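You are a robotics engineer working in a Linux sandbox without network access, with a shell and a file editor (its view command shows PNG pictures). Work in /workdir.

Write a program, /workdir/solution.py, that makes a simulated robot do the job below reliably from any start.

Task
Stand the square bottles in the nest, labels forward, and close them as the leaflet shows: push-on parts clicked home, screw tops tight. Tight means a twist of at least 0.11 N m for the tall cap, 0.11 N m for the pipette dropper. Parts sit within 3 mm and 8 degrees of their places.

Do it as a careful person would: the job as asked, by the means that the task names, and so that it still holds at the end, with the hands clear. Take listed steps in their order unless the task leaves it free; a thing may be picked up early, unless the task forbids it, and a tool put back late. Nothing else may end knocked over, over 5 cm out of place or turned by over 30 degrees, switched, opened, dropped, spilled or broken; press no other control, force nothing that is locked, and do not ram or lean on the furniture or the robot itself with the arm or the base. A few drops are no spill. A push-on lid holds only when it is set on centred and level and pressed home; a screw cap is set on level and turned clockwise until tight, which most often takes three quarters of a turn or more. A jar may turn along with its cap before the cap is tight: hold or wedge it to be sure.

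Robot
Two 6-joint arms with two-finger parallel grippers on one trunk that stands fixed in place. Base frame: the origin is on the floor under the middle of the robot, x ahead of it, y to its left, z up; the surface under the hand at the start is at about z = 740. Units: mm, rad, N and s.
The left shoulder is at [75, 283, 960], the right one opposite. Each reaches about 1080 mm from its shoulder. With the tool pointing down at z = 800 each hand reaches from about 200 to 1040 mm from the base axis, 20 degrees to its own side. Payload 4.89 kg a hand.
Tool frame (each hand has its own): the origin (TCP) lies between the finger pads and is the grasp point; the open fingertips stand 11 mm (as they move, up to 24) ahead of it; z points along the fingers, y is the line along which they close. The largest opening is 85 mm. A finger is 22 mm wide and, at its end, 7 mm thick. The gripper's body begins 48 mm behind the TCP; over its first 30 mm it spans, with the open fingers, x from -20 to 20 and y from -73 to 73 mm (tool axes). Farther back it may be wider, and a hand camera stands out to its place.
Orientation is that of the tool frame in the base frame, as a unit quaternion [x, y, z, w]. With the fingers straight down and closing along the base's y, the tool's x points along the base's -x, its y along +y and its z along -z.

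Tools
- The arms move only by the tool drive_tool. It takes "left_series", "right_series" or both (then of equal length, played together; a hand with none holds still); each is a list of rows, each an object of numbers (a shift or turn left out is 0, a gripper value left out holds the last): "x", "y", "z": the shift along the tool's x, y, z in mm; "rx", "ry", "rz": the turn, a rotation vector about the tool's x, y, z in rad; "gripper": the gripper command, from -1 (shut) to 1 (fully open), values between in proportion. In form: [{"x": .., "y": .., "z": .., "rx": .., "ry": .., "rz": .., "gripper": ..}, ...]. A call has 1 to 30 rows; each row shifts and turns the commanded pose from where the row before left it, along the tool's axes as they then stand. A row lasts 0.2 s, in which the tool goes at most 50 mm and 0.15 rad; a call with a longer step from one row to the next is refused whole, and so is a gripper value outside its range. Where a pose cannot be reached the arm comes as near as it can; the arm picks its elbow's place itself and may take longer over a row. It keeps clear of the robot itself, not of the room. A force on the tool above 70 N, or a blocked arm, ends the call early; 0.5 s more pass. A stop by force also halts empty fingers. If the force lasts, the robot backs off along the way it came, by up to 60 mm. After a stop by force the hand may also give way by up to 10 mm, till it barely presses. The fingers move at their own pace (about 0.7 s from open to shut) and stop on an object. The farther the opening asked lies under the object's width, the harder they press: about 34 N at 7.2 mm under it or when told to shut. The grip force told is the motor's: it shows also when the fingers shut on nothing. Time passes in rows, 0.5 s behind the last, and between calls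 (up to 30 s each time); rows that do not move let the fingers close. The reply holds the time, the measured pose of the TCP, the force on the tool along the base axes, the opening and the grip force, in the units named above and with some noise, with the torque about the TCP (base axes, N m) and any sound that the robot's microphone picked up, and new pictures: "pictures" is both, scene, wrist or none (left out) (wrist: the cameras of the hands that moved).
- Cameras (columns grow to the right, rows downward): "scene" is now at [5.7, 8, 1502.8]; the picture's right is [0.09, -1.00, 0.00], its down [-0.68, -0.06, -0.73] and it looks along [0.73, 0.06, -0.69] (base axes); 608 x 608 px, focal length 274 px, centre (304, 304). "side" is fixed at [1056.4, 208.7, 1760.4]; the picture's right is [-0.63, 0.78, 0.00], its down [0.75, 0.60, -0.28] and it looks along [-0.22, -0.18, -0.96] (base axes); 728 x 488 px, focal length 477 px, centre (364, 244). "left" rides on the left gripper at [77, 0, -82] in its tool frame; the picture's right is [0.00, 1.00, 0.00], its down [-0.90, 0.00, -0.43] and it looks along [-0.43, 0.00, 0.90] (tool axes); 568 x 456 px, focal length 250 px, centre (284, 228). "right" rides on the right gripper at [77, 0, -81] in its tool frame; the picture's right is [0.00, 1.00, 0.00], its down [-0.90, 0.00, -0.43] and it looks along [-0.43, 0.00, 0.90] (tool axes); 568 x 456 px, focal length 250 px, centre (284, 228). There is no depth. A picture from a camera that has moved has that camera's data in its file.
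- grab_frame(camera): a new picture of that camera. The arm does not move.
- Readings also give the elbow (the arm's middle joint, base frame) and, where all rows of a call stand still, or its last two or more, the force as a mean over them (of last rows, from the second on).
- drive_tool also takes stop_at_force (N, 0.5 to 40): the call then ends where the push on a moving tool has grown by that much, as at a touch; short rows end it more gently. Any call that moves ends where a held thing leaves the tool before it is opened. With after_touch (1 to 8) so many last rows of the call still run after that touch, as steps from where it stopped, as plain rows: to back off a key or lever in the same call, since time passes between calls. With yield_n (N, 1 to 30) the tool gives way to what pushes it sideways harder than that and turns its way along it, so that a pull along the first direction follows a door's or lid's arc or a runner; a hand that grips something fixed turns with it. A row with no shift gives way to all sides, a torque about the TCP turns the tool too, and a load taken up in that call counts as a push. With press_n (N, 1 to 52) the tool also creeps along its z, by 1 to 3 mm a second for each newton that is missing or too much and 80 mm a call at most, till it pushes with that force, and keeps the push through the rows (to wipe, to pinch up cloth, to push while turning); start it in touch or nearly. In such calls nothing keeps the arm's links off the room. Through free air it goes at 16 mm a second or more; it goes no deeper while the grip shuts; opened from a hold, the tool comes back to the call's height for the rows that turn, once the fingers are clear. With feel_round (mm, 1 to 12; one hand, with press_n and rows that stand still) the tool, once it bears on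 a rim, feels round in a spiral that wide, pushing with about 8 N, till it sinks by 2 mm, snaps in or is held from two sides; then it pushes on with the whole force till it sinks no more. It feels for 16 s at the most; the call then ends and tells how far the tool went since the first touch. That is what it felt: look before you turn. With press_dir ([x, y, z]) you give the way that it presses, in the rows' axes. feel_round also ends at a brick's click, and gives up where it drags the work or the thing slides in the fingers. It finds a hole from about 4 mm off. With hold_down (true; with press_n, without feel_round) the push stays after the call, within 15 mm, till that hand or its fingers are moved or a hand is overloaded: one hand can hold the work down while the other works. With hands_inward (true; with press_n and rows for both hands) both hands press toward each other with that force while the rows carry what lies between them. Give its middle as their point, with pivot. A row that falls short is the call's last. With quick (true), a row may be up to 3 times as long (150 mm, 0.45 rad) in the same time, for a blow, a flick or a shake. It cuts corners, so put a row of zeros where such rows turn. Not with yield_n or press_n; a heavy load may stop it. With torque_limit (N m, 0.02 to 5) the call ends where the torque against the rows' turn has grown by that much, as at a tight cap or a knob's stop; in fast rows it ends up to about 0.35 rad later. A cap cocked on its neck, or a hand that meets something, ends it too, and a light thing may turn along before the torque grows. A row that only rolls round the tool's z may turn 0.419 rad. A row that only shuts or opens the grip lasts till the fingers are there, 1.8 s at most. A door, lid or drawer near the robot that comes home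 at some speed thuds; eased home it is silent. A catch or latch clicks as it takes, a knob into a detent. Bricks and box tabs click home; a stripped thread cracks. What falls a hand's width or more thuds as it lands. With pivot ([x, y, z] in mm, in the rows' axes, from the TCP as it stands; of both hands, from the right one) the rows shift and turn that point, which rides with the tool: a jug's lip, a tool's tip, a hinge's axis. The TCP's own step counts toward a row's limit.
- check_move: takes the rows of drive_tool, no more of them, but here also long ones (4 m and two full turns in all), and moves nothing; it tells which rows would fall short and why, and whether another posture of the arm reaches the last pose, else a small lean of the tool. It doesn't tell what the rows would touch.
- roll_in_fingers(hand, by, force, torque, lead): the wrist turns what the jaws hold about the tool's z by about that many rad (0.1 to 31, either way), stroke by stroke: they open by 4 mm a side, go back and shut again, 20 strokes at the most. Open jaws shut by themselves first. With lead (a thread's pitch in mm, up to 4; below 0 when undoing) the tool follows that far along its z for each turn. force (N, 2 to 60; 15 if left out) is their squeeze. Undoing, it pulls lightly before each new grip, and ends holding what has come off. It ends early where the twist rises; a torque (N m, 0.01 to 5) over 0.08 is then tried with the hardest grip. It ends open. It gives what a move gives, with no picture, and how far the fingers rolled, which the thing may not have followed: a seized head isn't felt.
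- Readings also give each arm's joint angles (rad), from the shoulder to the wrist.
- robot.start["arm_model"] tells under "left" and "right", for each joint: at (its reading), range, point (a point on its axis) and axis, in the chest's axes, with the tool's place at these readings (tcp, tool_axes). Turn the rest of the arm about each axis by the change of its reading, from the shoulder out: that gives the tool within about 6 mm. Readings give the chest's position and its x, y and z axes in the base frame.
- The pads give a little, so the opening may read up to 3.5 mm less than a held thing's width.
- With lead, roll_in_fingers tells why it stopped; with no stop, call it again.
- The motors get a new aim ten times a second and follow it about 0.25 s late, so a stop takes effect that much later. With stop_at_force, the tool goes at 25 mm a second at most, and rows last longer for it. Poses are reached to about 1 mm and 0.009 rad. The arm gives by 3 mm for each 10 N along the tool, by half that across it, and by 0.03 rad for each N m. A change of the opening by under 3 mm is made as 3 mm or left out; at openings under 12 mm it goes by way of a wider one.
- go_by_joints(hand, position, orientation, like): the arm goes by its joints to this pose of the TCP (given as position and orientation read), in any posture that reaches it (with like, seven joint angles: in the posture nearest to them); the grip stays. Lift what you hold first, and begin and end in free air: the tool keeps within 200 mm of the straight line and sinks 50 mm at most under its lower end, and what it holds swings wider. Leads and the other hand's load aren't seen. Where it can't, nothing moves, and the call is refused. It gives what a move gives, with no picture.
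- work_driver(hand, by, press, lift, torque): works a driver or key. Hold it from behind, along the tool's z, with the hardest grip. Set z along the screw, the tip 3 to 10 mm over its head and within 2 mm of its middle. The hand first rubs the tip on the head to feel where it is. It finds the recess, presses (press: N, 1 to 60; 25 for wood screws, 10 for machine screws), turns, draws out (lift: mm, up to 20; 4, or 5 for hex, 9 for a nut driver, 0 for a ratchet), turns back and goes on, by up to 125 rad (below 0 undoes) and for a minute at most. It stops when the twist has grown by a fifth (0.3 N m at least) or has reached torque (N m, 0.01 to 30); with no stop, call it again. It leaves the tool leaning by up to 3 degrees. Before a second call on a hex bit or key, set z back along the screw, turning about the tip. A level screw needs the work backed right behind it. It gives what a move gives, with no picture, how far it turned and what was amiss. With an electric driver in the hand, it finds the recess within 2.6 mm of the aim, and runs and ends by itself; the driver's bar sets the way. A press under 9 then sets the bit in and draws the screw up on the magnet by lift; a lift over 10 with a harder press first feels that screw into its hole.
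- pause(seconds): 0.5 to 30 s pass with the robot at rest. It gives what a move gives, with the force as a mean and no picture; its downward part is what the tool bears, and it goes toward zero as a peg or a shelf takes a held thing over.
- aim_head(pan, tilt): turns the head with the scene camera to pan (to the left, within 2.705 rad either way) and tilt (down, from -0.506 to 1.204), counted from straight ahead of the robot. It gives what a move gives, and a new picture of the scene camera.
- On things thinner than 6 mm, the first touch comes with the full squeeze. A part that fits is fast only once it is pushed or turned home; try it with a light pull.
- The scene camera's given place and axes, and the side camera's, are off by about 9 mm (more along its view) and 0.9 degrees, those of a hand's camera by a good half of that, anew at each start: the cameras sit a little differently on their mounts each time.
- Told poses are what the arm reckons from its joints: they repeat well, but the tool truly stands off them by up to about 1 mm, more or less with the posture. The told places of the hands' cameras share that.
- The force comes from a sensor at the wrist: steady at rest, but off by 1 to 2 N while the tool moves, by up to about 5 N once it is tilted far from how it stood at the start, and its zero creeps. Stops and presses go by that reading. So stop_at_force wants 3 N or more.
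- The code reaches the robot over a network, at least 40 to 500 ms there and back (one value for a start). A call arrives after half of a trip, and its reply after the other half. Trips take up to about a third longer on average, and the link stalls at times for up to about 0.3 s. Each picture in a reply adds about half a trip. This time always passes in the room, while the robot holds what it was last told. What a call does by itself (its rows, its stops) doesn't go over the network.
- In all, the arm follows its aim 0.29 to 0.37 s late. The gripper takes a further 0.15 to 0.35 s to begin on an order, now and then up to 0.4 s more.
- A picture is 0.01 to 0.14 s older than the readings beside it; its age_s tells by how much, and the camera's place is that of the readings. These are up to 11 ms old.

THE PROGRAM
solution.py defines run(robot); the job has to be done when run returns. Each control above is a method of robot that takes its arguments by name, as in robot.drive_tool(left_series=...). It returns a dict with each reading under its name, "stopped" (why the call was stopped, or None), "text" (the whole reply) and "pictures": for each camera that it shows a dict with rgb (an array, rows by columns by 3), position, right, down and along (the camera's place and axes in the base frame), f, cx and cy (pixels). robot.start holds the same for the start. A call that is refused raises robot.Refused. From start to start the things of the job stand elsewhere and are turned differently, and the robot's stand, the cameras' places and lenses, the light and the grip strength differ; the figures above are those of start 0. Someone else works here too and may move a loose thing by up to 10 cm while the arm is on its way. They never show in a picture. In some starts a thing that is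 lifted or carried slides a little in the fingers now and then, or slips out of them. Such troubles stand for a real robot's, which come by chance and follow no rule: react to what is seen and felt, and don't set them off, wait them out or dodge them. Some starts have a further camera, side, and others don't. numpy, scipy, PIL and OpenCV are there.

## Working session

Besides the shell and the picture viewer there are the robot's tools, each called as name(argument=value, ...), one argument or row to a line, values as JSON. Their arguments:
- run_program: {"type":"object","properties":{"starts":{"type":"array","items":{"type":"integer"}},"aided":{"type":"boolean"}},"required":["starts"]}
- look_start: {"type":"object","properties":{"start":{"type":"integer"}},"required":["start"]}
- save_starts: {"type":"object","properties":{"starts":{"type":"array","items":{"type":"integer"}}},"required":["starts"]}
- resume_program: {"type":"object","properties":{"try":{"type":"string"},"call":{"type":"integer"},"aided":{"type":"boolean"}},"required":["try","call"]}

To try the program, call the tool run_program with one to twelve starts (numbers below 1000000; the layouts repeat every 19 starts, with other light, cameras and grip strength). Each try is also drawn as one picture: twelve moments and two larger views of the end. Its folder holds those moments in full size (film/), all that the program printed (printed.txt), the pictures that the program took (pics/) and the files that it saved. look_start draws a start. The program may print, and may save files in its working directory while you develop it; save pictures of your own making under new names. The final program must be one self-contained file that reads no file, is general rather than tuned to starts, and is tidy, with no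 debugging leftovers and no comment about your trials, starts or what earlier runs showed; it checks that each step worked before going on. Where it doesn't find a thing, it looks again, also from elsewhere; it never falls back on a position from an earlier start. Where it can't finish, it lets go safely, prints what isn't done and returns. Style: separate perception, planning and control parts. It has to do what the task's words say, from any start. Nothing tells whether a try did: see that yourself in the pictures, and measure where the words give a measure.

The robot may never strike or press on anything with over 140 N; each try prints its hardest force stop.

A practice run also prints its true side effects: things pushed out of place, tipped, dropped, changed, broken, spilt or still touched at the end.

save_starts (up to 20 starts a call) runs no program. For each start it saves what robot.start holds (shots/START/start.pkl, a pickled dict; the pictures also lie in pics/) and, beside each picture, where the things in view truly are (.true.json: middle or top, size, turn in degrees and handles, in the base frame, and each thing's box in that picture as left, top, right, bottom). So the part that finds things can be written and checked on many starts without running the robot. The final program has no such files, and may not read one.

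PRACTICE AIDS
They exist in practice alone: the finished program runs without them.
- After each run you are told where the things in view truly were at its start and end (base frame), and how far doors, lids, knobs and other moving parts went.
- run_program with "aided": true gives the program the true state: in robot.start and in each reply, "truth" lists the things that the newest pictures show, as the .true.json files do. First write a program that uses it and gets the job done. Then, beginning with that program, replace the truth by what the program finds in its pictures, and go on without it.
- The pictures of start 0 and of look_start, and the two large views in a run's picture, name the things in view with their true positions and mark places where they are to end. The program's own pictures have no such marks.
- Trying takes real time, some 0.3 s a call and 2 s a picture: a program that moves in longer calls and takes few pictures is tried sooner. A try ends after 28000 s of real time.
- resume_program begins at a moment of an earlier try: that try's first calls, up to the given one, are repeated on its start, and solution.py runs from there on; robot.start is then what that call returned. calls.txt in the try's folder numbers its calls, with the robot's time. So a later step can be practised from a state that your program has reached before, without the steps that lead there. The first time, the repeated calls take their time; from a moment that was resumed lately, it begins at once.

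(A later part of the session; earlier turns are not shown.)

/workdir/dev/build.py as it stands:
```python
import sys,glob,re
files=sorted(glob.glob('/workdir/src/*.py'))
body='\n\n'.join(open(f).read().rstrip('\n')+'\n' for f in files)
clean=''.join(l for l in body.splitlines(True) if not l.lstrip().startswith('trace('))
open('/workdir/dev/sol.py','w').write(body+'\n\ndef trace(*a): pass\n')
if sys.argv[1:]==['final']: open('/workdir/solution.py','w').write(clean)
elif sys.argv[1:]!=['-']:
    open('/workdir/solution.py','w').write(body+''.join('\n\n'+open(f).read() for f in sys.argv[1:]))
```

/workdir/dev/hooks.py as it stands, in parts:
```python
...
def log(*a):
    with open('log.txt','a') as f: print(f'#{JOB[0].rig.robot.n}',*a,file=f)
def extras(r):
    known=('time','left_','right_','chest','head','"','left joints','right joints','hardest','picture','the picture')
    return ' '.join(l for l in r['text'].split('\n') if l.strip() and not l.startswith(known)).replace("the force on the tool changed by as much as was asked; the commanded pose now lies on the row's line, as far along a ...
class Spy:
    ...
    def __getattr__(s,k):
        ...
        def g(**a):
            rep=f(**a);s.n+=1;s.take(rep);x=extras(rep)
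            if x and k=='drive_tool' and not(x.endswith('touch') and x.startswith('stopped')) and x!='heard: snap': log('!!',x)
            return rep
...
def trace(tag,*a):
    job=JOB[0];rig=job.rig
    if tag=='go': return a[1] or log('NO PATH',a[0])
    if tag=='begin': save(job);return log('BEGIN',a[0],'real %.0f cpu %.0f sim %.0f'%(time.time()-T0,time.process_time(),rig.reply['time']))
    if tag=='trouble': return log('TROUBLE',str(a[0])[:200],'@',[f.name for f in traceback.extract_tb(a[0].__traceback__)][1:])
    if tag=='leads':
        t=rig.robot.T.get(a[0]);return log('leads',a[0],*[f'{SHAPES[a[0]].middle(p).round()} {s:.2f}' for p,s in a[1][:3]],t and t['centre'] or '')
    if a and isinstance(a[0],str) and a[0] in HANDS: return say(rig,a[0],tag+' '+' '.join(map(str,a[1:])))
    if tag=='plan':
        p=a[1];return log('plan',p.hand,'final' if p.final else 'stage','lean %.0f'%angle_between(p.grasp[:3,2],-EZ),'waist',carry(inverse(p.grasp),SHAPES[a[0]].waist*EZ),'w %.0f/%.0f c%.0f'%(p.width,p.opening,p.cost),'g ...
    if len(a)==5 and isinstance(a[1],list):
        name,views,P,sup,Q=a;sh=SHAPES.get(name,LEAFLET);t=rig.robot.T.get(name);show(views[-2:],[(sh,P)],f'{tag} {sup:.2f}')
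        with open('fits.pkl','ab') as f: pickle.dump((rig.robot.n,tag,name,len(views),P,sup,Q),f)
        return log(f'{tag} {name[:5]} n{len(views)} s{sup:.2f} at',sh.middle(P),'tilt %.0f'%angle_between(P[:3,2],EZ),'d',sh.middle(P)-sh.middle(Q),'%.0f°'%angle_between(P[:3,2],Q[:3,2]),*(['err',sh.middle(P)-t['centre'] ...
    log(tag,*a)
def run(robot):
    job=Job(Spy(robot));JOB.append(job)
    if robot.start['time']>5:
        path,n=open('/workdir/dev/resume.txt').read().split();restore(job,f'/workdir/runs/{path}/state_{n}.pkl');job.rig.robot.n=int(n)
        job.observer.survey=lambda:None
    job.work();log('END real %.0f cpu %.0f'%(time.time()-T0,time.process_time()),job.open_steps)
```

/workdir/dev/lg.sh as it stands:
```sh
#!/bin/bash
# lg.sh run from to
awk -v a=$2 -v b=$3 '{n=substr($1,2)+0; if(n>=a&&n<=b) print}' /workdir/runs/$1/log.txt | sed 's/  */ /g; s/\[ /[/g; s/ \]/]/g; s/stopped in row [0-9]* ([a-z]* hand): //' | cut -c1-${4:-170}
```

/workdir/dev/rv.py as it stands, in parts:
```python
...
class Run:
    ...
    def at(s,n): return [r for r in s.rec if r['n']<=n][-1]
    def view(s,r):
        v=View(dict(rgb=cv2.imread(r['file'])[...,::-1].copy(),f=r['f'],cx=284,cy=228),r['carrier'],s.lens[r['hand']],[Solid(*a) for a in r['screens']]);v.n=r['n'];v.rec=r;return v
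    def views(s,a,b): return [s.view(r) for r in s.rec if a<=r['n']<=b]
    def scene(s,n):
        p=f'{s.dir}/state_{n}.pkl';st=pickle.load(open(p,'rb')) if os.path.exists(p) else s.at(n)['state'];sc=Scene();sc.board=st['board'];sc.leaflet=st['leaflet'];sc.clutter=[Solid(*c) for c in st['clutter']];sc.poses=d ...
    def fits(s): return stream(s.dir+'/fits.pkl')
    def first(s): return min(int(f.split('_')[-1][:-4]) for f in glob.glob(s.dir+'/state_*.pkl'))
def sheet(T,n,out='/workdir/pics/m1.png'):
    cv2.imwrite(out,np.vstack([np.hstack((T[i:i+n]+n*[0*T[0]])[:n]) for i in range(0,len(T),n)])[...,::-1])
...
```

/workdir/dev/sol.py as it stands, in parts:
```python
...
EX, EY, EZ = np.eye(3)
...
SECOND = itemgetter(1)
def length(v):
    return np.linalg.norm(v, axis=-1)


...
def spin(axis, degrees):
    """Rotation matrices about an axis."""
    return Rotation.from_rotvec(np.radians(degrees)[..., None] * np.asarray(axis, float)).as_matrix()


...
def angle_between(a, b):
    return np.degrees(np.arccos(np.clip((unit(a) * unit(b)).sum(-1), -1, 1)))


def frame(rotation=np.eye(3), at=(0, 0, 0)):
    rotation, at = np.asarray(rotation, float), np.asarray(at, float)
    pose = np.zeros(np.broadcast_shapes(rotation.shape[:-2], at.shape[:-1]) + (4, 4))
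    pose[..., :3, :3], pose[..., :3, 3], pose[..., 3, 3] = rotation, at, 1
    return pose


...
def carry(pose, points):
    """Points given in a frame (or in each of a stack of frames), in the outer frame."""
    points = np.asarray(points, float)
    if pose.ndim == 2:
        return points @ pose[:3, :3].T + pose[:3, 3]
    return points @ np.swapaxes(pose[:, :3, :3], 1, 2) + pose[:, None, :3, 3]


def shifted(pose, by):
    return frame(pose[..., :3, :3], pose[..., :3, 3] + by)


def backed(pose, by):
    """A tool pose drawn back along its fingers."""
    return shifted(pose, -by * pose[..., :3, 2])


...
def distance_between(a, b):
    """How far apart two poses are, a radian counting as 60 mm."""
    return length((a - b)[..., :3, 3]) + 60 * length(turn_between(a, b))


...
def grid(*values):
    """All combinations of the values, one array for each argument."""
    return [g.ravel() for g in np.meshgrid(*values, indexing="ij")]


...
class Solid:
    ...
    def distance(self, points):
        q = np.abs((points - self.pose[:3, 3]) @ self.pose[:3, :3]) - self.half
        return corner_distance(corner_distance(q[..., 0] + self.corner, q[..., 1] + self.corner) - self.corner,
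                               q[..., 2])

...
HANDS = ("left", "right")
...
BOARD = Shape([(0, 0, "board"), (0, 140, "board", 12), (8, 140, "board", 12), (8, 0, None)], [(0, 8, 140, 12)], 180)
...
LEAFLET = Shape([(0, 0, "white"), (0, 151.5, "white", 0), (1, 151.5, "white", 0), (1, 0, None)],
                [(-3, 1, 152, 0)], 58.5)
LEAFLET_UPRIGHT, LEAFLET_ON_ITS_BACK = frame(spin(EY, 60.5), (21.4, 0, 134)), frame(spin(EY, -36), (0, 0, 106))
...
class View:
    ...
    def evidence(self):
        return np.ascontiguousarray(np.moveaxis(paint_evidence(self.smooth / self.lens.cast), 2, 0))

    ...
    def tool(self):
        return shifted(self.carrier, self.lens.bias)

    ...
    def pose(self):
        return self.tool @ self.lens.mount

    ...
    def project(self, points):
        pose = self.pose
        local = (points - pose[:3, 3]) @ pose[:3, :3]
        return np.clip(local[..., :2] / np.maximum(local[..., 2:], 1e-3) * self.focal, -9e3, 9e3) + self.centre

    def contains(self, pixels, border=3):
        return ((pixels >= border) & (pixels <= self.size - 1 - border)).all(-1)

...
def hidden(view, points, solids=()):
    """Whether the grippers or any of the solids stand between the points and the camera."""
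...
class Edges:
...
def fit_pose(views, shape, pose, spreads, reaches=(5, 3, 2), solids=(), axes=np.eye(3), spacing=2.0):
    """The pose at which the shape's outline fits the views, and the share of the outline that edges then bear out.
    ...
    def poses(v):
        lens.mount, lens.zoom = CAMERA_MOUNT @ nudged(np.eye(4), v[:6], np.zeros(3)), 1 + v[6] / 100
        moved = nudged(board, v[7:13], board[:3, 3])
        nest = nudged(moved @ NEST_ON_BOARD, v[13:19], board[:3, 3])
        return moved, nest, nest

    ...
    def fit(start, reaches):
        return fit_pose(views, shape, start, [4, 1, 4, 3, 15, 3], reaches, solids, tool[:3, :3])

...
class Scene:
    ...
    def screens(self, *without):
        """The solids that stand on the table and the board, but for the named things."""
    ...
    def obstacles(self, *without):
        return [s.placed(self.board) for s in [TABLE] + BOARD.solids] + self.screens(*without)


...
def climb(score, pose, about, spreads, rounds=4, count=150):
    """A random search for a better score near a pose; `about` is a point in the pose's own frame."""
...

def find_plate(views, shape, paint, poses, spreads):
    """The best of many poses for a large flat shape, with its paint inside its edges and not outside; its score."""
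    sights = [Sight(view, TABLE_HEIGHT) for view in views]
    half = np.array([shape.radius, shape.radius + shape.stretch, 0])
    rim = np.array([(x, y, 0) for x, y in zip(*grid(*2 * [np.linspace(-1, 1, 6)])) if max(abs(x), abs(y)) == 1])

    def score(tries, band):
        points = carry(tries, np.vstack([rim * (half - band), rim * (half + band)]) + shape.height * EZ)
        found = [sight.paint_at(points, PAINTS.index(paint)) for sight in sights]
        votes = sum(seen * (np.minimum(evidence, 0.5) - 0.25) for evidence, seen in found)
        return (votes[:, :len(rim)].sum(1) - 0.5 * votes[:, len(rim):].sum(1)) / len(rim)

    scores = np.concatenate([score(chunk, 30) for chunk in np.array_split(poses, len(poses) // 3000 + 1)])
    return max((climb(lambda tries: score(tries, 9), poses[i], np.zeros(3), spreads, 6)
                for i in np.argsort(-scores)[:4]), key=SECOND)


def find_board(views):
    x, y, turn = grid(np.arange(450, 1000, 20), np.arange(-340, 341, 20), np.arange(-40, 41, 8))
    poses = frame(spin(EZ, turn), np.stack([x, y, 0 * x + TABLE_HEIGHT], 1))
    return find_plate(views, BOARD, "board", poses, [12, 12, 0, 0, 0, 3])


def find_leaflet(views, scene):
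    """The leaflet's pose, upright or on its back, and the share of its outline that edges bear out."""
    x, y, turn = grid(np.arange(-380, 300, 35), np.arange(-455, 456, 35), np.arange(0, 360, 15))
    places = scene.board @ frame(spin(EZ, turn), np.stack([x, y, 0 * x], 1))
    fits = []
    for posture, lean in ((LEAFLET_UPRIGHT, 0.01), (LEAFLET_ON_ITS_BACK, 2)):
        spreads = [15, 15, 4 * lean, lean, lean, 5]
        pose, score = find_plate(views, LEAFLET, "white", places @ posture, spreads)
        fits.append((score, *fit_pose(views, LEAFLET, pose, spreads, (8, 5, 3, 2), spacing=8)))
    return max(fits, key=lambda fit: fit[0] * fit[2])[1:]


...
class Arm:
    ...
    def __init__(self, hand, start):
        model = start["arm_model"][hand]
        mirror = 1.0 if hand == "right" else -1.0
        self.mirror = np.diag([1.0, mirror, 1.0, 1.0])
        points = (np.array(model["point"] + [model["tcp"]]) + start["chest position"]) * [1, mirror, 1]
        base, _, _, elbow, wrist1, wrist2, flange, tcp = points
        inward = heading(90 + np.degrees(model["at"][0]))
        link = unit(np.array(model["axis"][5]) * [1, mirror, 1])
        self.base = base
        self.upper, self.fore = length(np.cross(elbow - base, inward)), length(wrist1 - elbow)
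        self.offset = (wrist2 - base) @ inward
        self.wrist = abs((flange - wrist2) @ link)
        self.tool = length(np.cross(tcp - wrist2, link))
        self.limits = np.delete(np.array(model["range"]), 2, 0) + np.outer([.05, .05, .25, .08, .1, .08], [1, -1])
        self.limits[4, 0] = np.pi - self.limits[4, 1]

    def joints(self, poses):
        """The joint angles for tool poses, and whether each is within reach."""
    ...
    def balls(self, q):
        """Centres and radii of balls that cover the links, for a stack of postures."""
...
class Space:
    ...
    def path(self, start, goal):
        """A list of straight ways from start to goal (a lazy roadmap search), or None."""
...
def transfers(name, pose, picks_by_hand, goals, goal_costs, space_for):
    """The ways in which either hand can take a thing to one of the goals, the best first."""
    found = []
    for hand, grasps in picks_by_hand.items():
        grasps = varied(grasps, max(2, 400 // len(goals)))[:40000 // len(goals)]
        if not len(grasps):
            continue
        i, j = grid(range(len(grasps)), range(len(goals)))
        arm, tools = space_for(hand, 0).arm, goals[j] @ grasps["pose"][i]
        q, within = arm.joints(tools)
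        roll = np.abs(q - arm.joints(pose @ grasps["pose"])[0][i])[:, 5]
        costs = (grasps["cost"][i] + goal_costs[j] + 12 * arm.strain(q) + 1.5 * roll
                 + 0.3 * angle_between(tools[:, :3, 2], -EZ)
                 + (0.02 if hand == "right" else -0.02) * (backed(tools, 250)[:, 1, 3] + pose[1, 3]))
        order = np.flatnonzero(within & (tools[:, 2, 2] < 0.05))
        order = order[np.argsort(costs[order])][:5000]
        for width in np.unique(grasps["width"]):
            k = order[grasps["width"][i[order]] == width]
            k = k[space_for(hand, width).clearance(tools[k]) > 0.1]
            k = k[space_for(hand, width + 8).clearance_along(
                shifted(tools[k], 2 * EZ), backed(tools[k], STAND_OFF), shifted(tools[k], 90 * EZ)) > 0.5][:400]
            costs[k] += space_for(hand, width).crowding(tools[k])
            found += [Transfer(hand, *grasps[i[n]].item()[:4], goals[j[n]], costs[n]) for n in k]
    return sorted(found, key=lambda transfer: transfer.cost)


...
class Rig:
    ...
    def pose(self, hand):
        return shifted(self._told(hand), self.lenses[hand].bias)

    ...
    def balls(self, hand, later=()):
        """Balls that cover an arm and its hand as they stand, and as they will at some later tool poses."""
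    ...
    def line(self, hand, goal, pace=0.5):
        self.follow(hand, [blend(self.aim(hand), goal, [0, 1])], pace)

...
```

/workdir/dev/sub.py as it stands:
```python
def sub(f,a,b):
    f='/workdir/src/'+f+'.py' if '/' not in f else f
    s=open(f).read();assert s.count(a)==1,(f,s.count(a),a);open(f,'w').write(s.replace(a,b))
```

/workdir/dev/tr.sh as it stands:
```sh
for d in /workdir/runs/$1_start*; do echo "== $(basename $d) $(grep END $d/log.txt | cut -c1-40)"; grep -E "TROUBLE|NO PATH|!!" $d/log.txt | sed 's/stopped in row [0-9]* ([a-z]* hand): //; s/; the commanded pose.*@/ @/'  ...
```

```bash
cd /workdir; python3 - <<'EOF'
import sys;sys.path.insert(0,'/workdir/dev')
from sub import sub
sub('/workdir/dev/hooks.py',"'hardest','picture'","'hardest','stops so far','picture'")
sub('/workdir/dev/hooks.py',"log('!!',x)","log('!!',x,*([(h[0],np.round(rep[h+'_joint angles'],3).tolist()) for h in HANDS if 'the '+h in x] if 'leant' in x else []))")
sub('/workdir/dev/tr.sh',"s/; the commanded pose.*@/ @/'","s/; the commanded pose.*@/ @/; s/stops so far: [0-9]*//' | grep -v 'first touch'")
sub('/workdir/dev/tr.sh',"cut -c1-140;","cut -c1-140 | head -12;")
EOF
sed -n '143p;185p' runs/020_start54/calls.txt | cut -c1-400; echo; sed -n '346p' runs/020_start55/calls.txt | cut -c1-400; bash dev/lg.sh 020_start55 315 352 200; bash dev/lg.sh 020_start49 215 240 200
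```

```text
143 460.3 s drive_tool
185 566.2 s drive_tool

346 1107.5 s drive_tool
#315 touch [0.4 0.4 0.5]: F [0.1 0.3 1.] w 0.0 | touch
#316 press [1.2 0.5 -1.]: F [-2.5 -0.4 24.2] w 0.0 | heard: snap
#317 BEGIN pipette dropper real 971 cpu 65 sim 1009
#320 seen pipet n1 s0.38 at [581. 236.3 753.3] tilt 83 d [0.1 -0.1 -0.4] 6° err [3. 1.3 -0.7] 90
#322 seen pipet n1 s0.30 at [579.3 235.7 753.5] tilt 89 d [-1.7 -0.6 0.2] 6° err [1.3 0.7 -0.5] 90
#322 plan left final lean 35 waist [-2.7 -0. 17.5] w 29/44 c68 goal [741. 15. 783.] z [-0.2 -0.5 -0.8]
#326 pre pipet n1 s0.43 at [579.9 236.1 753.6] tilt 89 d [0.5 0.4 0.1] 1° err [1.9 1.1 -0.4] 90
#330 shut [-0.6 0.4 0.4]: F [0.8 -0.6 4.7] w 29.3 | 
#331 NO PATH left
#331 NO PATH left
#331 TROUBLE there is no free path @ ['set_in', '_carry_to', 'reach']
#334 down [-0.1 1.5 -1.5]: F [0.3 -0.5 2.6] w 29.3 | touch
#336 BEGIN pipette dropper real 1036 cpu 76 sim 1073
#338 seen pipet n1 s0.36 at [542.8 226.5 752.7] tilt 85 d [0.3 2.2 -3.] 5° err [1.8 0.5 -1.3] 90
#340 seen pipet n1 s0.38 at [542.9 226.5 753.4] tilt 88 d [0. 0. 0.7] 3° err [1.9 0.5 -0.6] 90
#340 plan left final lean 27 waist [-2.7 0. 15.5] w 29/44 c47 goal [741. 15. 783.] z [-0.3 -0.3 -0.9]
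#344 pre pipet n1 s0.55 at [542.5 226.6 753.7] tilt 89 d [-0.4 0.1 0.3] 1° err [1.5 0.6 -0.3] 90
#346 !! the left forearm leant on something, up to 75 N stops so far: 1 the arm was blocked (forearm on something outside); the commanded pose is now the measured one
#346 met [-8.4 -2.6 17.]: F [1.2 -0.9 0.8] w 44.1 | the left forearm leant on something, up to 75 N stops so far: 1 the arm was blocked (forearm on something outside); the commanded pose is now the me
#347 !! stops so far: 1
#347 TROUBLE the fingers met something on the way in @ ['pick', '_close_in']
#347 BEGIN pipette dropper real 1071 cpu 82 sim 1110
#348 !! stops so far: 1
#349 seen pipet n1 s0.35 at [543.3 227. 752.7] tilt 88 d [0.5 0.5 -0.6] 1° err [2.3 1. -1.3] 90
#350 !! stops so far: 1
#351 seen pipet n1 s0.37 at [542.4 226.7 754.2] tilt 89 d [-0.9 -0.3 1.4] 1° err [1.4 0.7 0.2] 90
#351 plan right stage lean 102 waist [0. 0. 12.5] w 29/44 c62 goal [721. -220. 764.] z [-0. -0.2 -1.]
#352 !! stops so far: 1
#215 seen drip n1 s0.43 at [740.6 -330.8 758.6] tilt 90 d [0.4 0. -2.4] 0° err [-0.4 0.2 0.6] 90
#217 seen drip n1 s0.50 at [740.4 -331.6 759.5] tilt 90 d [-0.2 -0.8 0.9] 1° err [-0.6 -0.6 1.5] 90
#217 plan right final lean 90 waist [-5.3 0. 18.] w 21/36 c54 goal [790. -185. 843.] z [-0.1 1. -0.]
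#220 pre drip n1 s0.65 at [740.4 -331.5 759.5] tilt 89 d [0.1 0.1 0.] 0° err [-0.6 -0.5 1.5] 90
#222 shut [-0. -0.2 0.2]: F [0.6 0.4 -0.5] w 20.7 | 
#228 held drip n2 s0.60 at [790.4 -184.7 876.6] tilt 3 d [0.7 0.4 -1.1] 3° err [0.4 0.3 0.6] 0
#232 !! the right upper arm leant on something, up to 13 N touch
#232 in [0.2 -0.3 4.2]: F [-0.5 2.4 5.] w 20.7 | the right upper arm leant on something, up to 13 N touch
#233 !! the right upper arm leant on something, up to 5 N
#234 !! the right upper arm leant on something, up to 12 N
#234 BEGIN drip insert real 629 cpu 52 sim 654
#236 seated drip n2 s0.76 at [790. -183. 852.6] tilt 1 d [-0.4 1.8 2.1] 1° err [-0. 2. 0.6] 0
#237 !! the right upper arm leant on something, up to 10 N
#238 !! the right upper arm leant on something, up to 8 N
```

View /workdir/runs/020_start54/film.png

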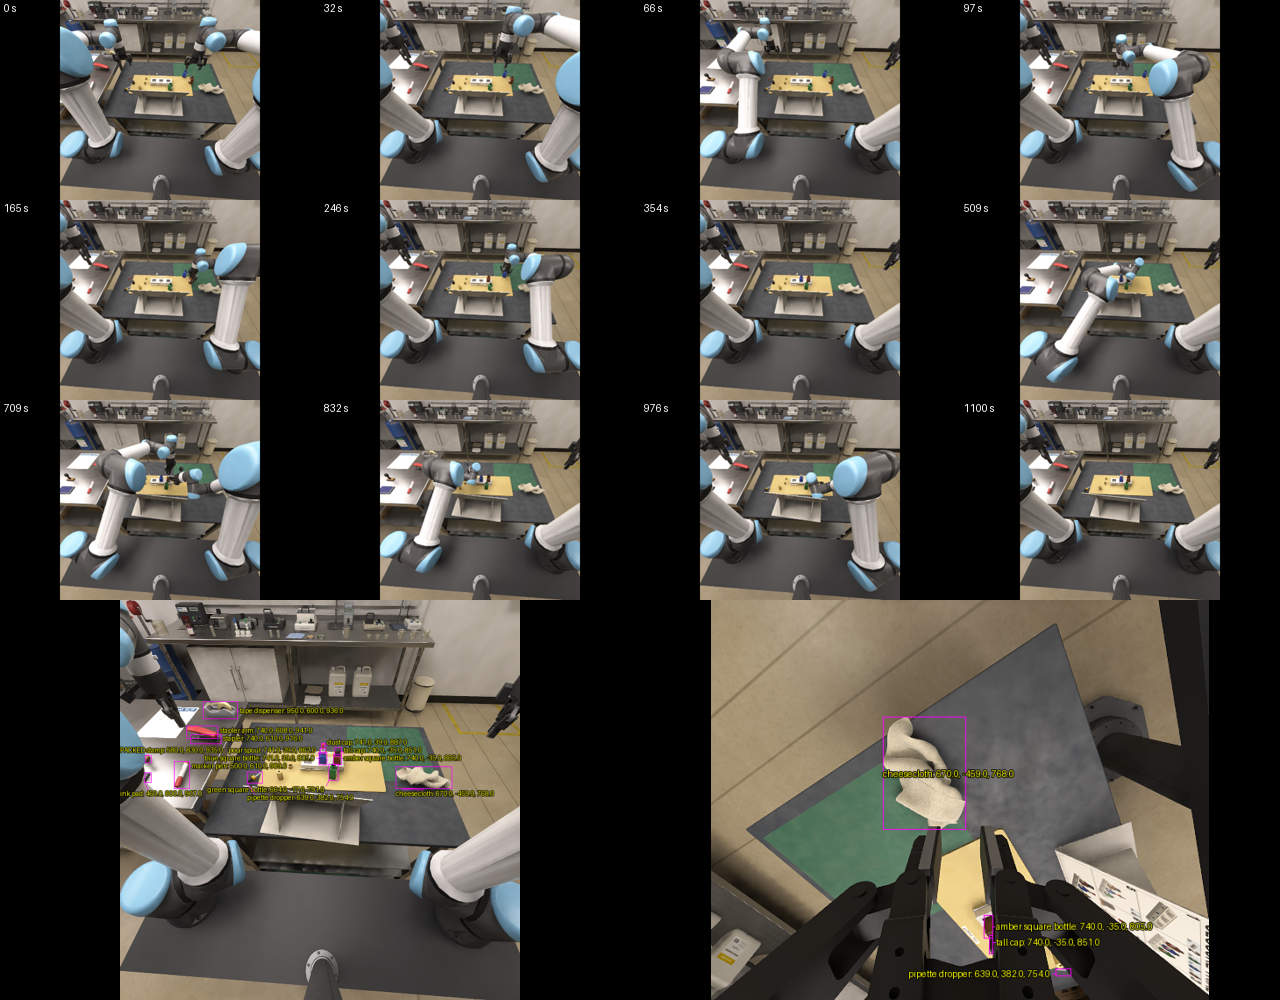

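```bash
cd /workdir; for d in runs/019_* runs/020_*; do echo $(basename $d) $(grep survey $d/log.txt | sed 's/.*leaflet//' | cut -c1-32); done | column -c 160; cat > dev/t9.py <<'EOF'
from rv import *
for name in sys.argv[1:]:
    R=Run(name);V=[R.view(r) for r in R.rec[:6]];sc=R.scene(R.first());t=R.rec[8]['T']['closure trial leaflet']
    true=frame(spin(EZ,t['yaw']-90),[*t['centre'][:2],740])@LEAFLET_UPRIGHT
    x, y, turn = grid(np.arange(-380, 300, 35), np.arange(-455, 456, 35), np.arange(0, 360, 15))
    places = sc.board @ frame(spin(EZ, turn), np.stack([x, y, 0 * x], 1));out=[]
    for posture, lean in ((LEAFLET_UPRIGHT, 0.01), (LEAFLET_ON_ITS_BACK, 2)):
        spreads = [15, 15, 4 * lean, lean, lean, 5]
        pose, score = find_plate(V, LEAFLET, "white", places @ posture, spreads)
        P,s=fit_pose(V, LEAFLET, pose, spreads, (8, 5, 3, 2), spacing=8);out.append('score %.2f sup %.2f d %.0f'%(score,s,distance_between(P,true)))
    print(name,[v.n for v in V],*out,'true sup %.2f'%fit_pose(V,LEAFLET,true,[3,3,.1,.1,.1,1],(3,2),spacing=8)[1],sep=' | ',flush=True)
EOF
export OMP_NUM_THREADS=1; python3 dev/t9.py 020_start54 020_start55 020_start49 020_start42
```

```text
020_start54 | [2, 4, 6, 8, 11, 13] | score 0.82 sup 0.15 d 197 | score 1.14 sup 0.53 d 263 | true sup 0.80
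020_start55 | [2, 4, 6, 8, 11, 13] | score 1.14 sup 0.70 d 2 | score 1.02 sup 0.42 d 256 | true sup 0.70
020_start49 | [2, 4, 6, 8, 11, 13] | score 1.06 sup 0.63 d 1 | score 1.00 sup 0.53 d 212 | true sup 0.63
020_start42 | [2, 4, 6, 8, 11, 13] | score 1.09 sup 0.69 d 2 | score 1.08 sup 0.52 d 244 | true sup 0.70bash: column: command not found
```

```bash
cd /workdir; cat > /tmp/p.py <<'EOF'
import sys;sys.path.insert(0,'/workdir/dev')
from sub import sub
sub('c4_search','''def find_plate(views, shape, paint, poses, spreads):
    """The best of many poses for a large flat shape, with its paint inside its edges and not outside; its score."""''',
'''def find_plates(views, shape, paint, poses, spreads, count):
    """The best few of many poses for a large flat shape, with its paint inside its edges and not outside; scored."""''')
sub('c4_search','''    return max((climb(lambda tries: score(tries, 9), poses[i], np.zeros(3), spreads, 6)
                for i in np.argsort(-scores)[:4]), key=SECOND)
''','''    found = []
    for _ in range(count):
        seed = poses[scores.argmax()]
        scores[length((poses - seed)[:, :3, 3]) + 3 * angle_between(poses[:, :3, 1], seed[:3, 1]) < 75] = -np.inf
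        found.append(climb(lambda tries: score(tries, 9), seed, np.zeros(3), spreads, 6))
    return found
''')
sub('c4_search','''    return find_plate(views, BOARD, "board", poses, [12, 12, 0, 0, 0, 3])''','''    return max(find_plates(views, BOARD, "board", poses, [12, 12, 0, 0, 0, 3], 4), key=SECOND)''')
sub('c4_search','''        pose, score = find_plate(views, LEAFLET, "white", places @ posture, spreads)
        fits.append((score, *fit_pose(views, LEAFLET, pose, spreads, (8, 5, 3, 2), spacing=8)))
    return max(fits, key=lambda fit: fit[0] * fit[2])[1:]''','''        fits += [(score, *fit_pose(views, LEAFLET, pose, spreads, (8, 5, 3, 2), spacing=8))
                 for pose, score in find_plates(views, LEAFLET, "white", places @ posture, spreads, 16)]
    trace("plates", fits)
    return max(fits, key=lambda fit: fit[0] * fit[2])[1:]''')
sub('/workdir/dev/hooks.py',"    if tag=='go':","    if tag=='plates': return\n    if tag=='go':")
EOF
python3 /tmp/p.py; python3 dev/build.py -; cat > dev/t9.py <<'EOF'
from rv import *
F=[]
sol.trace=lambda t,*a:F.append(a[0])
for name in sys.argv[1:]:
    R=Run(name);V=[R.view(r) for r in R.rec[:6]];sc=R.scene(R.first());t=R.rec[8]['T']['closure trial leaflet']
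    true=frame(spin(EZ,t['yaw']-90),[*t['centre'][:2],740])@LEAFLET_UPRIGHT
    t0=time.time();P,s=find_leaflet(V,sc);good=[(i,f) for i,f in enumerate(F[-1]) if distance_between(f[1],true)<12];bad=max([f for f in F[-1] if distance_between(f[1],true)>=12],key=lambda f:f[0]*f[2])
    print(name,'run d %.0f now d %.0f sup %.2f'%(distance_between(sc.leaflet,true),distance_between(P,true),s),'hits',[i for i,f in good],'good %.2f'%max([f[0] for i,f in good]+[0]),'bad %.2f %.2f'%(bad[0],bad[2]),'%.0fs'%(time.time()-t0),flush=True)
EOF
export OMP_NUM_THREADS=1; (python3 dev/t9.py $(cd runs; ls -d 020_*) > /tmp/a.txt 2>&1 & python3 dev/t9.py 019_start{39,40,43,47,51} 016_start{0,1,5,6} > /tmp/b.txt 2>&1; wait); cat /tmp/a.txt /tmp/b.txt
```

```text
020_start38 run d 2 now d 1 sup 0.73 hits [0, 15] good 1.09 bad 0.94 0.47 3s
020_start41 run d 2 now d 1 sup 0.68 hits [0, 1] good 1.14 bad 1.01 0.44 3s
020_start42 run d 3 now d 2 sup 0.69 hits [0, 1, 2] good 1.09 bad 1.08 0.53 3s
020_start44 run d 2 now d 2 sup 0.73 hits [0, 3] good 1.12 bad 1.11 0.52 3s
020_start46 run d 3 now d 2 sup 0.65 hits [0, 7] good 1.09 bad 1.13 0.47 3s
020_start48 run d 3 now d 3 sup 0.71 hits [0] good 1.10 bad 1.12 0.51 3s
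020_start49 run d 1 now d 257 sup 0.50 hits [] good 0.00 bad 1.00 0.50 3s
020_start50 run d 1 now d 1 sup 0.81 hits [1, 2, 3] good 1.25 bad 1.21 0.52 3s
020_start52 run d 5 now d 2 sup 0.73 hits [0, 1] good 1.03 bad 1.18 0.52 2s
020_start54 run d 261 now d 236 sup 0.60 hits [] good 0.00 bad 1.08 0.60 2s
020_start55 run d 2 now d 2 sup 0.69 hits [0, 3] good 1.14 bad 0.97 0.43 2s
020_start56 run d 2 now d 2 sup 0.72 hits [0, 10] good 1.08 bad 0.85 0.41 2s
019_start39 run d 1 now d 1 sup 0.81 hits [0, 2] good 1.17 bad 1.12 0.52 3s
019_start40 run d 2 now d 2 sup 0.71 hits [0, 1] good 1.24 bad 1.05 0.47 3s
019_start43 run d 1 now d 1 sup 0.72 hits [0] good 0.97 bad 0.90 0.57 3s
019_start47 run d 4 now d 2 sup 0.72 hits [0] good 1.07 bad 1.00 0.57 3s
019_start51 run d 3 now d 1 sup 0.80 hits [0, 14] good 1.33 bad 1.20 0.57 3s
016_start0 run d 2 now d 1 sup 0.71 hits [0] good 1.14 bad 0.97 0.47 3s
016_start1 run d 2 now d 2 sup 0.75 hits [0, 2, 3] good 1.01 bad 1.03 0.52 2s
016_start5 run d 0 now d 1 sup 0.74 hits [0] good 0.83 bad 0.82 0.47 3s
016_start6 run d 4 now d 1 sup 0.80 hits [0] good 1.03 bad 0.99 0.49 2s
```

```bash
cd /workdir; export OMP_NUM_THREADS=1; rm -f pics/m1.png; cat > /tmp/q.py <<'EOF'
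import sys;sys.path.insert(0,'/workdir/dev')
from rv import *
R=Run('020_start54');V=[R.view(r) for r in R.rec[:6]];t=R.rec[8]['T']['closure trial leaflet']
true=frame(spin(EZ,t['yaw']-90),[*t['centre'][:2],740])@LEAFLET_UPRIGHT
T=[]
for v in V:
    im=v.rgb.copy();c=v.project(carry(true,[(x,y,0) for x,y in ((-151,-210),(151,-210),(151,210),(-151,210))])).astype(np.int32);cv2.polylines(im,[c],True,(255,0,255),1);T.append(cv2.resize(im,None,fx=.6,fy=.6,interpolation=cv2.INTER_AREA))
for v in V[2:5]: T.append(cv2.resize(np.repeat(v.evidence[3][...,None],3,2),None,fx=.6,fy=.6,interpolation=cv2.INTER_AREA))
sheet(T,3)
EOF
python3 /tmp/q.py
```

```text
(no output)
```

View /workdir/pics/m1.png

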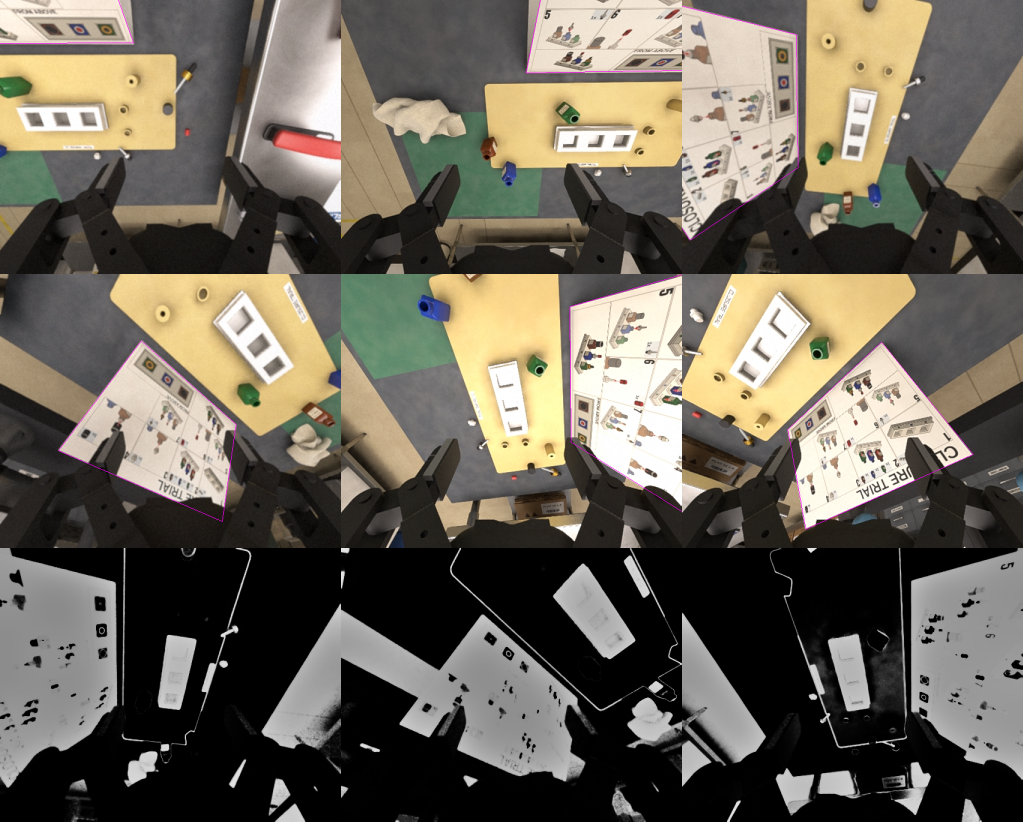

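```bash
cd /workdir; export OMP_NUM_THREADS=1; cat > /tmp/q.py <<'EOF'
import sys;sys.path.insert(0,'/workdir/dev')
from rv import *
F=[];sol.trace=lambda t,*a:F.append(a[0])
_c=sol.climb;S=[]
def c(score,seed,*a):
    r=_c(score,seed,*a);S.append((seed,score));return r
sol.climb=c
for n in (54,49):
    S.clear();R=Run(f'020_start{n}');V=[R.view(r) for r in R.rec[:6]];t=R.rec[8]['T']['closure trial leaflet'];sc=R.scene(R.first())
    true=frame(spin(EZ,t['yaw']-90),[*t['centre'][:2],740])@LEAFLET_UPRIGHT
    find_leaflet(V,sc);print('true',true[:3,3],S[0][1](true[None]))
    for (seed,_),f in list(zip(S,F[-1]))[:7]: print((seed-true)[:3,3],'%.0f'%np.degrees(np.arctan2(-seed[0,1],seed[1,1])),(f[1]-true)[:3,3],'%.0f %.2f %.2f'%(np.degrees(np.arctan2(-f[1][0,1],f[1][1,1])),f[0],f[2]))
EOF
python3 /tmp/q.py
```

```text
true [480.4  44.  874. ] [1.]
[-21.29  -3.65  -1.23] 180 [-9.36  1.1  -1.19] 179 0.82 0.15
[-13.46  31.34  -1.23] -0 [24.02 45.86 -1.26] 0 0.72 0.40
[-14.23  -9.2   -1.23] -15 [-20.88   4.99  -1.25] -14 0.74 0.16
[14.44  1.85 -1.23] 165 [-3.73 -0.29 -1.18] -180 0.83 0.18
[-55.57  -9.16  -1.23] -165 [-54.3   -0.39  -1.2 ] -167 0.60 0.10
[-49.22   1.91  -1.23] 15 [-27.62  -5.73  -1.14] 16 0.63 0.10
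[-94.11  84.95  -1.23] 60 [-113.96   99.23   -1.18] 66 0.59 0.10
true [ 526.37 -179.88  874.  ] [0.99]
[-10.14  34.51   0.06] 0 [28.1  54.08  0.04] 0 0.69 0.28
[-45.82  -6.07   0.06] -15 [-40.42  15.15   0.06] -9 0.61 0.18
[-10.79 -29.95   0.06] 15 [-29.63  -7.5    0.11] 13 0.69 0.14
[-82.95 -11.28   0.06] -30 [-65.34  -9.57   0.01] -33 0.59 0.10
[-107.09   48.72    0.06] -105 [-131.91   42.48    0.13] -106 0.54 0.11
[-52.89  -0.54   0.06] -180 [-46.62  -7.16   0.08] -177 0.68 0.11
[-142.14   90.02    0.06] 105 [-131.6   105.16    0.06] 100 0.57 0.19
```

```bash
cd /workdir; cat > /tmp/p.py <<'EOF'
import sys;sys.path.insert(0,'/workdir/dev')
from sub import sub
sub('c4_search','np.linspace(-1, 1, 6)]','np.linspace(-1, 1, 11)]')
sub('c4_search','''seed[:3, 1]) < 75] = -np.inf
        found.append(climb(lambda tries: score(tries, 9), seed, np.zeros(3), spreads, 6))''','''seed[:3, 1]) < 45] = -np.inf
        seed, _ = climb(partial(score, band=16), seed, np.zeros(3), spreads, 3)
        found.append(climb(partial(score, band=7), seed, np.zeros(3), spreads, 6))''')
sub('c4_search','score(chunk, 30) for chunk in np.array_split(poses, len(poses) // 3000 + 1)','score(chunk, 24) for chunk in np.array_split(poses, len(poses) // 1500 + 1)')
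sub('c4_search','np.arange(-380, 300, 35), np.arange(-455, 456, 35), np.arange(0, 360, 15)','np.arange(-380, 300, 25), np.arange(-450, 451, 25), np.arange(0, 360, 10)')
sub('c4_search','spreads, (8, 5, 3, 2), spacing=8','spreads, (14, 8, 5, 3, 2), spacing=8')
EOF
python3 /tmp/p.py; python3 dev/build.py -; export OMP_NUM_THREADS=1; (python3 dev/t9.py $(cd runs; ls -d 020_*) > /tmp/a.txt 2>&1 & python3 dev/t9.py 019_start{39,40,43,47,51} 016_start{0,1,5,6} > /tmp/b.txt 2>&1; wait); cat /tmp/a.txt /tmp/b.txt | cut -d' ' -f1,5-
```

```text
020_start38 now d 1 sup 0.73 hits [0, 1, 3, 5, 6, 9] good 1.07 bad 0.89 0.47 5s
020_start41 now d 1 sup 0.68 hits [0, 3, 4, 5, 14, 15] good 1.11 bad 0.98 0.43 5s
020_start42 now d 2 sup 0.69 hits [0, 2, 5, 6, 12, 14] good 1.05 bad 1.04 0.53 5s
020_start44 now d 2 sup 0.74 hits [0, 1, 4, 6, 7, 8] good 1.08 bad 1.06 0.52 5s
020_start46 now d 2 sup 0.65 hits [0, 1, 2, 10] good 1.07 bad 1.03 0.48 5s
020_start48 now d 3 sup 0.71 hits [0, 2] good 1.04 bad 1.06 0.65 5s
020_start49 now d 1 sup 0.63 hits [0, 1, 2, 3, 14] good 1.06 bad 0.93 0.55 5s
020_start50 now d 1 sup 0.81 hits [0, 1, 2, 4, 6, 12, 14] good 1.25 bad 1.19 0.74 5s
020_start52 now d 2 sup 0.74 hits [1, 2, 6] good 1.01 bad 1.16 0.52 5s
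020_start54 now d 2 sup 0.79 hits [0, 2, 3, 5] good 0.97 bad 1.07 0.54 4s
020_start55 now d 2 sup 0.70 hits [0, 1, 4, 6, 10, 11] good 1.08 bad 0.95 0.56 4s
020_start56 now d 2 sup 0.73 hits [0, 1, 4, 6, 13] good 1.02 bad 0.83 0.65 4s
019_start39 now d 1 sup 0.82 hits [0, 1, 2, 5, 6, 7, 13] good 1.16 bad 1.09 0.71 5s
019_start40 now d 3 sup 0.65 hits [0, 1, 2, 5, 7, 8, 11, 12, 13] good 1.13 bad 1.01 0.65 5s
019_start43 now d 1 sup 0.72 hits [0, 1, 2, 10] good 0.97 bad 0.95 0.56 5s
019_start47 now d 2 sup 0.72 hits [0, 1, 3, 7, 14] good 1.03 bad 0.96 0.58 5s
019_start51 now d 1 sup 0.80 hits [0, 1, 2, 3, 5, 7, 9, 14] good 1.35 bad 1.17 0.74 5s
016_start0 now d 1 sup 0.71 hits [0, 2, 6, 8, 12, 13] good 1.11 bad 0.93 0.46 4s
016_start1 now d 2 sup 0.75 hits [0, 1, 4, 6, 10, 14] good 0.99 bad 0.93 0.67 5s
016_start5 now d 0 sup 0.74 hits [0, 1, 2, 3, 5] good 0.81 bad 0.77 0.48 5s
016_start6 now d 1 sup 0.80 hits [0, 1, 4, 5, 6, 9] good 1.01 bad 0.92 0.62 5s
```

```bash
cd /workdir; export OMP_NUM_THREADS=1; sed -i "s/'%.0fs'%(time.time()-t0)/(bad[1]-true)[:3,3].round(),bad[1][2,:3],'%.0f'%np.degrees(length(turn_between(bad[1],true)))/" dev/t9.py; (python3 dev/t9.py 020_start{48,50,56,52} > /tmp/a.txt 2>&1 & python3 dev/t9.py 019_start{39,40,47} > /tmp/b.txt 2>&1; wait); cat /tmp/a.txt /tmp/b.txt | sed 's/run.*good//'
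```

```text
020_start48  1.04 bad 1.06 0.65 [-21.   2. -10.] [0.78 0.01 0.62] 180
020_start50  1.25 bad 1.19 0.74 [-15.   1.  -7.] [0.81 0.   0.59] 180
020_start56  1.02 bad 0.83 0.65 [-2. -1. -1.] [0.87 0.   0.5 ] 180
020_start52  1.01 bad 1.16 0.52 [-48.   1. -39.] [0.6  0.01 0.8 ] 180
019_start39  1.16 bad 1.09 0.71 [-18.  -1.  -9.] [0.8 0.  0.6] 180
019_start40  1.13 bad 1.01 0.65 [-10.   1.  -3.] [0.83 0.   0.55] 180
019_start47  1.03 bad 0.96 0.58 [-69.   1. -77.] [ 0.35 -0.    0.94] 180
```

```bash
cd /workdir; cat > /tmp/p.py <<'EOF'
import sys;sys.path.insert(0,'/workdir/dev')
from sub import sub
sub('c4_search','''        fits += [(score, *fit_pose(views, LEAFLET, pose, spreads, (14, 8, 5, 3, 2), spacing=8))
                 for pose, score in find_plates(views, LEAFLET, "white", places @ posture, spreads, 16)]
    trace("plates", fits)
    return max(fits, key=lambda fit: fit[0] * fit[2])[1:]''','''        for pose, score in find_plates(views, LEAFLET, "white", places @ posture, spreads, 16):
            pose, support = fit_pose(views, LEAFLET, pose, spreads, (14, 8, 5, 3, 2), spacing=8)
            fits.append((score, pose, support * (angle_between(pose[2, :3], posture[2, :3]) < 11)))
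    trace("plates", fits)
    return max(fits, key=lambda fit: fit[0] * fit[2] ** 2)[1:]''')
EOF
python3 /tmp/p.py; python3 dev/build.py -; export OMP_NUM_THREADS=1; cat > /tmp/q.py <<'EOF'
import sys;sys.path.insert(0,'/workdir/dev')
from rv import *
def rep(R,sc,h,tool,op):
    arm=R.arms[h];q=arm.joints(tool[None])[0];c,r=arm.balls(q);S=sc.obstacles();D=np.array([s.distance(c[0])-r for s in S])
    print('tool',tool[:3,3],tool[:3,2],'q',q)
    for i in np.argsort(D.min(1))[:3]: j=D[i].argmin();print(' solid',i,np.round(S[i].half),'ball',j,'gap %.1f'%D[i,j],c[0,j],r[j])
R=Run('020_start55');r=R.at(344);sc=R.scene(344);t=r['tools']['left'];rep(R,sc,'left',t,44);rep(R,sc,'left',backed(t,-26),44);print(carry(sc.leaflet,[(-151,210,0),(-151,-210,0)]))
R=Run('020_start49');r=R.at(228);sc=R.scene(228);t=r['tools']['right'];rep(R,sc,'right',shifted(t,-23*EZ),21);print(carry(sc.leaflet,[(-151,210,0),(-151,-210,0)]))
a=R.arms['right'];print(a.base,a.upper,a.fore,a.offset,a.wrist,a.tool);print(R.S['arm_model']['right'])
EOF
python3 /tmp/q.py
```

```text
tool [479.87 205.81 785.89] [ 0.82  0.3  -0.49] q [[ 0.53  0.93  2.39  4.18  2.31 -2.62]]
 solid 7 [660. 374. 182.] ball 8 gap 27.0 [311.47 315.89 828.35] 49.0
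 solid 0 [410. 570. 100.] ball 8 gap 40.8 [311.47 315.89 828.35] 49.0
 solid 8 [340. 258.  26.] ball 10 gap 89.1 [319.96 302.07 905.43] 52.4
tool [501.25 213.48 773.23] [ 0.82  0.3  -0.49] q [[ 0.48  0.97  2.35  4.21  2.27 -2.66]]
 solid 7 [660. 374. 182.] ball 8 gap 19.0 [325.59 323.87 813.86] 49.0
 solid 0 [410. 570. 100.] ball 8 gap 25.9 [325.59 323.87 813.86] 49.0
 solid 8 [340. 258.  26.] ball 10 gap 75.0 [334.75 310.51 890.94] 52.4
[[ 407.46  114.62 1006.73]
 [ 379.33 -304.44 1006.58]]
tool [ 791.76 -203.18  859.44] [-0.11  0.99  0.  ] q [[-0.21  1.17  0.84  0.44  0.32 -0.01]]
 solid 10 [152. 210.   2.] ball 40 gap 29.0 [ 406.19 -315.57 1094.03] 72.85714285714286
 solid 21 [40. 40. 45.] ball 4 gap 47.9 [ 818.1  -443.76  859.34] 43.0
 solid 16 [ 14. 145. 112.] ball 40 gap 63.2 [ 406.19 -315.57 1094.03] 72.85714285714286
[[ 442.26   25.89 1006.  ]
 [ 463.51 -393.57 1006.08]]
[  60.1 -420.1  960.1] 424.9939810417273 392.0582227169837 133.9716512868335 100.03023509675404 242.02000516440404
{'at': [-0.21258, 0.14067, 0.0, 1.51948, 1.66051, 1.57097, -0.21241], 'range': [[-2.96706, 2.96706], [-1.65806, 1.95477], [0.0, 0.0], [0.03491, 2.86234], [-1.15192, 4.76475], [-2.96706, 2.96706], [-3.05433, 3.05433]], 'point': [[60.0, -420.0, 0.0], [89.1, -285.1, 0.0], [89.1, -285.1, 0.0], [119.7, -425.7, 420.8], [501.4, -508.1, 385.8], [528.2, -384.0, 385.8], [626.0, -405.1, 285.8]], 'axis': [[0.0, 0.0, 1.0], [0.211, 0.9775, 0.0], [0.0, 0.0, 0.0], [0.211, 0.9775, 0.0], [-0.211, -0.9775, 0.0], [-0.9775, 0.211, -0.0002], [0.0002, -0.0002, -1.0]], 'slides': [False, False, False, False, False, False, False], 'tcp': [626.0, -405.1, 143.8], 'tool_axes': [[-1.0, 0.0001, -0.0002], [0.0001, 1.0, -0.0002], [0.0002, -0.0002, -1.0]]}
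```

```bash
cd /workdir; export OMP_NUM_THREADS=1; rm -f pics/m1.png; cat >> dev/rv.py <<'EOF'
def arm_report(R,sc,h,tool):
    arm=R.arms[h];q=arm.joints(tool[None])[0];c,r=arm.balls(q);S=sc.obstacles();D=np.array([s.distance(c[0])-r for s in S])
    print('tool',tool[:3,3],tool[:3,2],'q',q)
    for i in np.argsort(D.min(1))[:2]: j=D[i].argmin();print(' solid',i,np.round(S[i].half),'ball',j,'gap %.1f'%D[i,j],c[0,j],round(r[j]))
EOF
cat > /tmp/q.py <<'EOF'
import sys;sys.path.insert(0,'/workdir/dev')
from rv import *
import json
R=Run('020_start49');sc=R.scene(228);arm_report(R,sc,'right',backed(R.at(236)['tools']['right'],-45))
R=Run('020_start55');sc=R.scene(344);p=np.array([320,330,790.])
V=[v for v in R.views(0,402) if v.contains(v.project(p),40) and not hidden(v,p[None],sc.screens())[0]];V.sort(key=lambda v:length(v.eye-p));print([(v.n,round(length(v.eye-p))) for v in V])
T=[]
for v in [V[0],V[len(V)//3],V[2*len(V)//3]]:
    c=v.project(p);k=1.6;M=np.array([[k,0,190-k*c[0]],[0,k,190-k*c[1]]]);im=cv2.warpAffine(v.rgb,M,(380,380),flags=cv2.INTER_CUBIC)
    for a,b in (((-420,452,164),(-100,452,164)),((-420,452,0),(-100,452,0)),((-400,452,0),(-400,200,0)),((-400,385,0),(-400,385,80))):
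        q=(v.project(carry(sc.board,[a,b]))@M[:,:2].T+M[:,2]).astype(int);cv2.line(im,tuple(q[0]),tuple(q[1]),(255,0,255),1)
    T.append(im)
sheet(T,3)
EOF
python3 /tmp/q.py
```

```text
tool [ 791.96 -204.11  859.71] [-0.11  0.99  0.05] q [[-0.21  1.24  0.73  0.23  0.32 -0.16]]
 solid 10 [152. 210.   2.] ball 39 gap 4.4 [ 452.08 -325.56 1084.79] 73
 solid 16 [ 14. 145. 112.] ball 40 gap 39.3 [ 414.62 -317.59 1071.66] 73
[(27, 454), (137, 555), (165, 732), (11, 787)]
```

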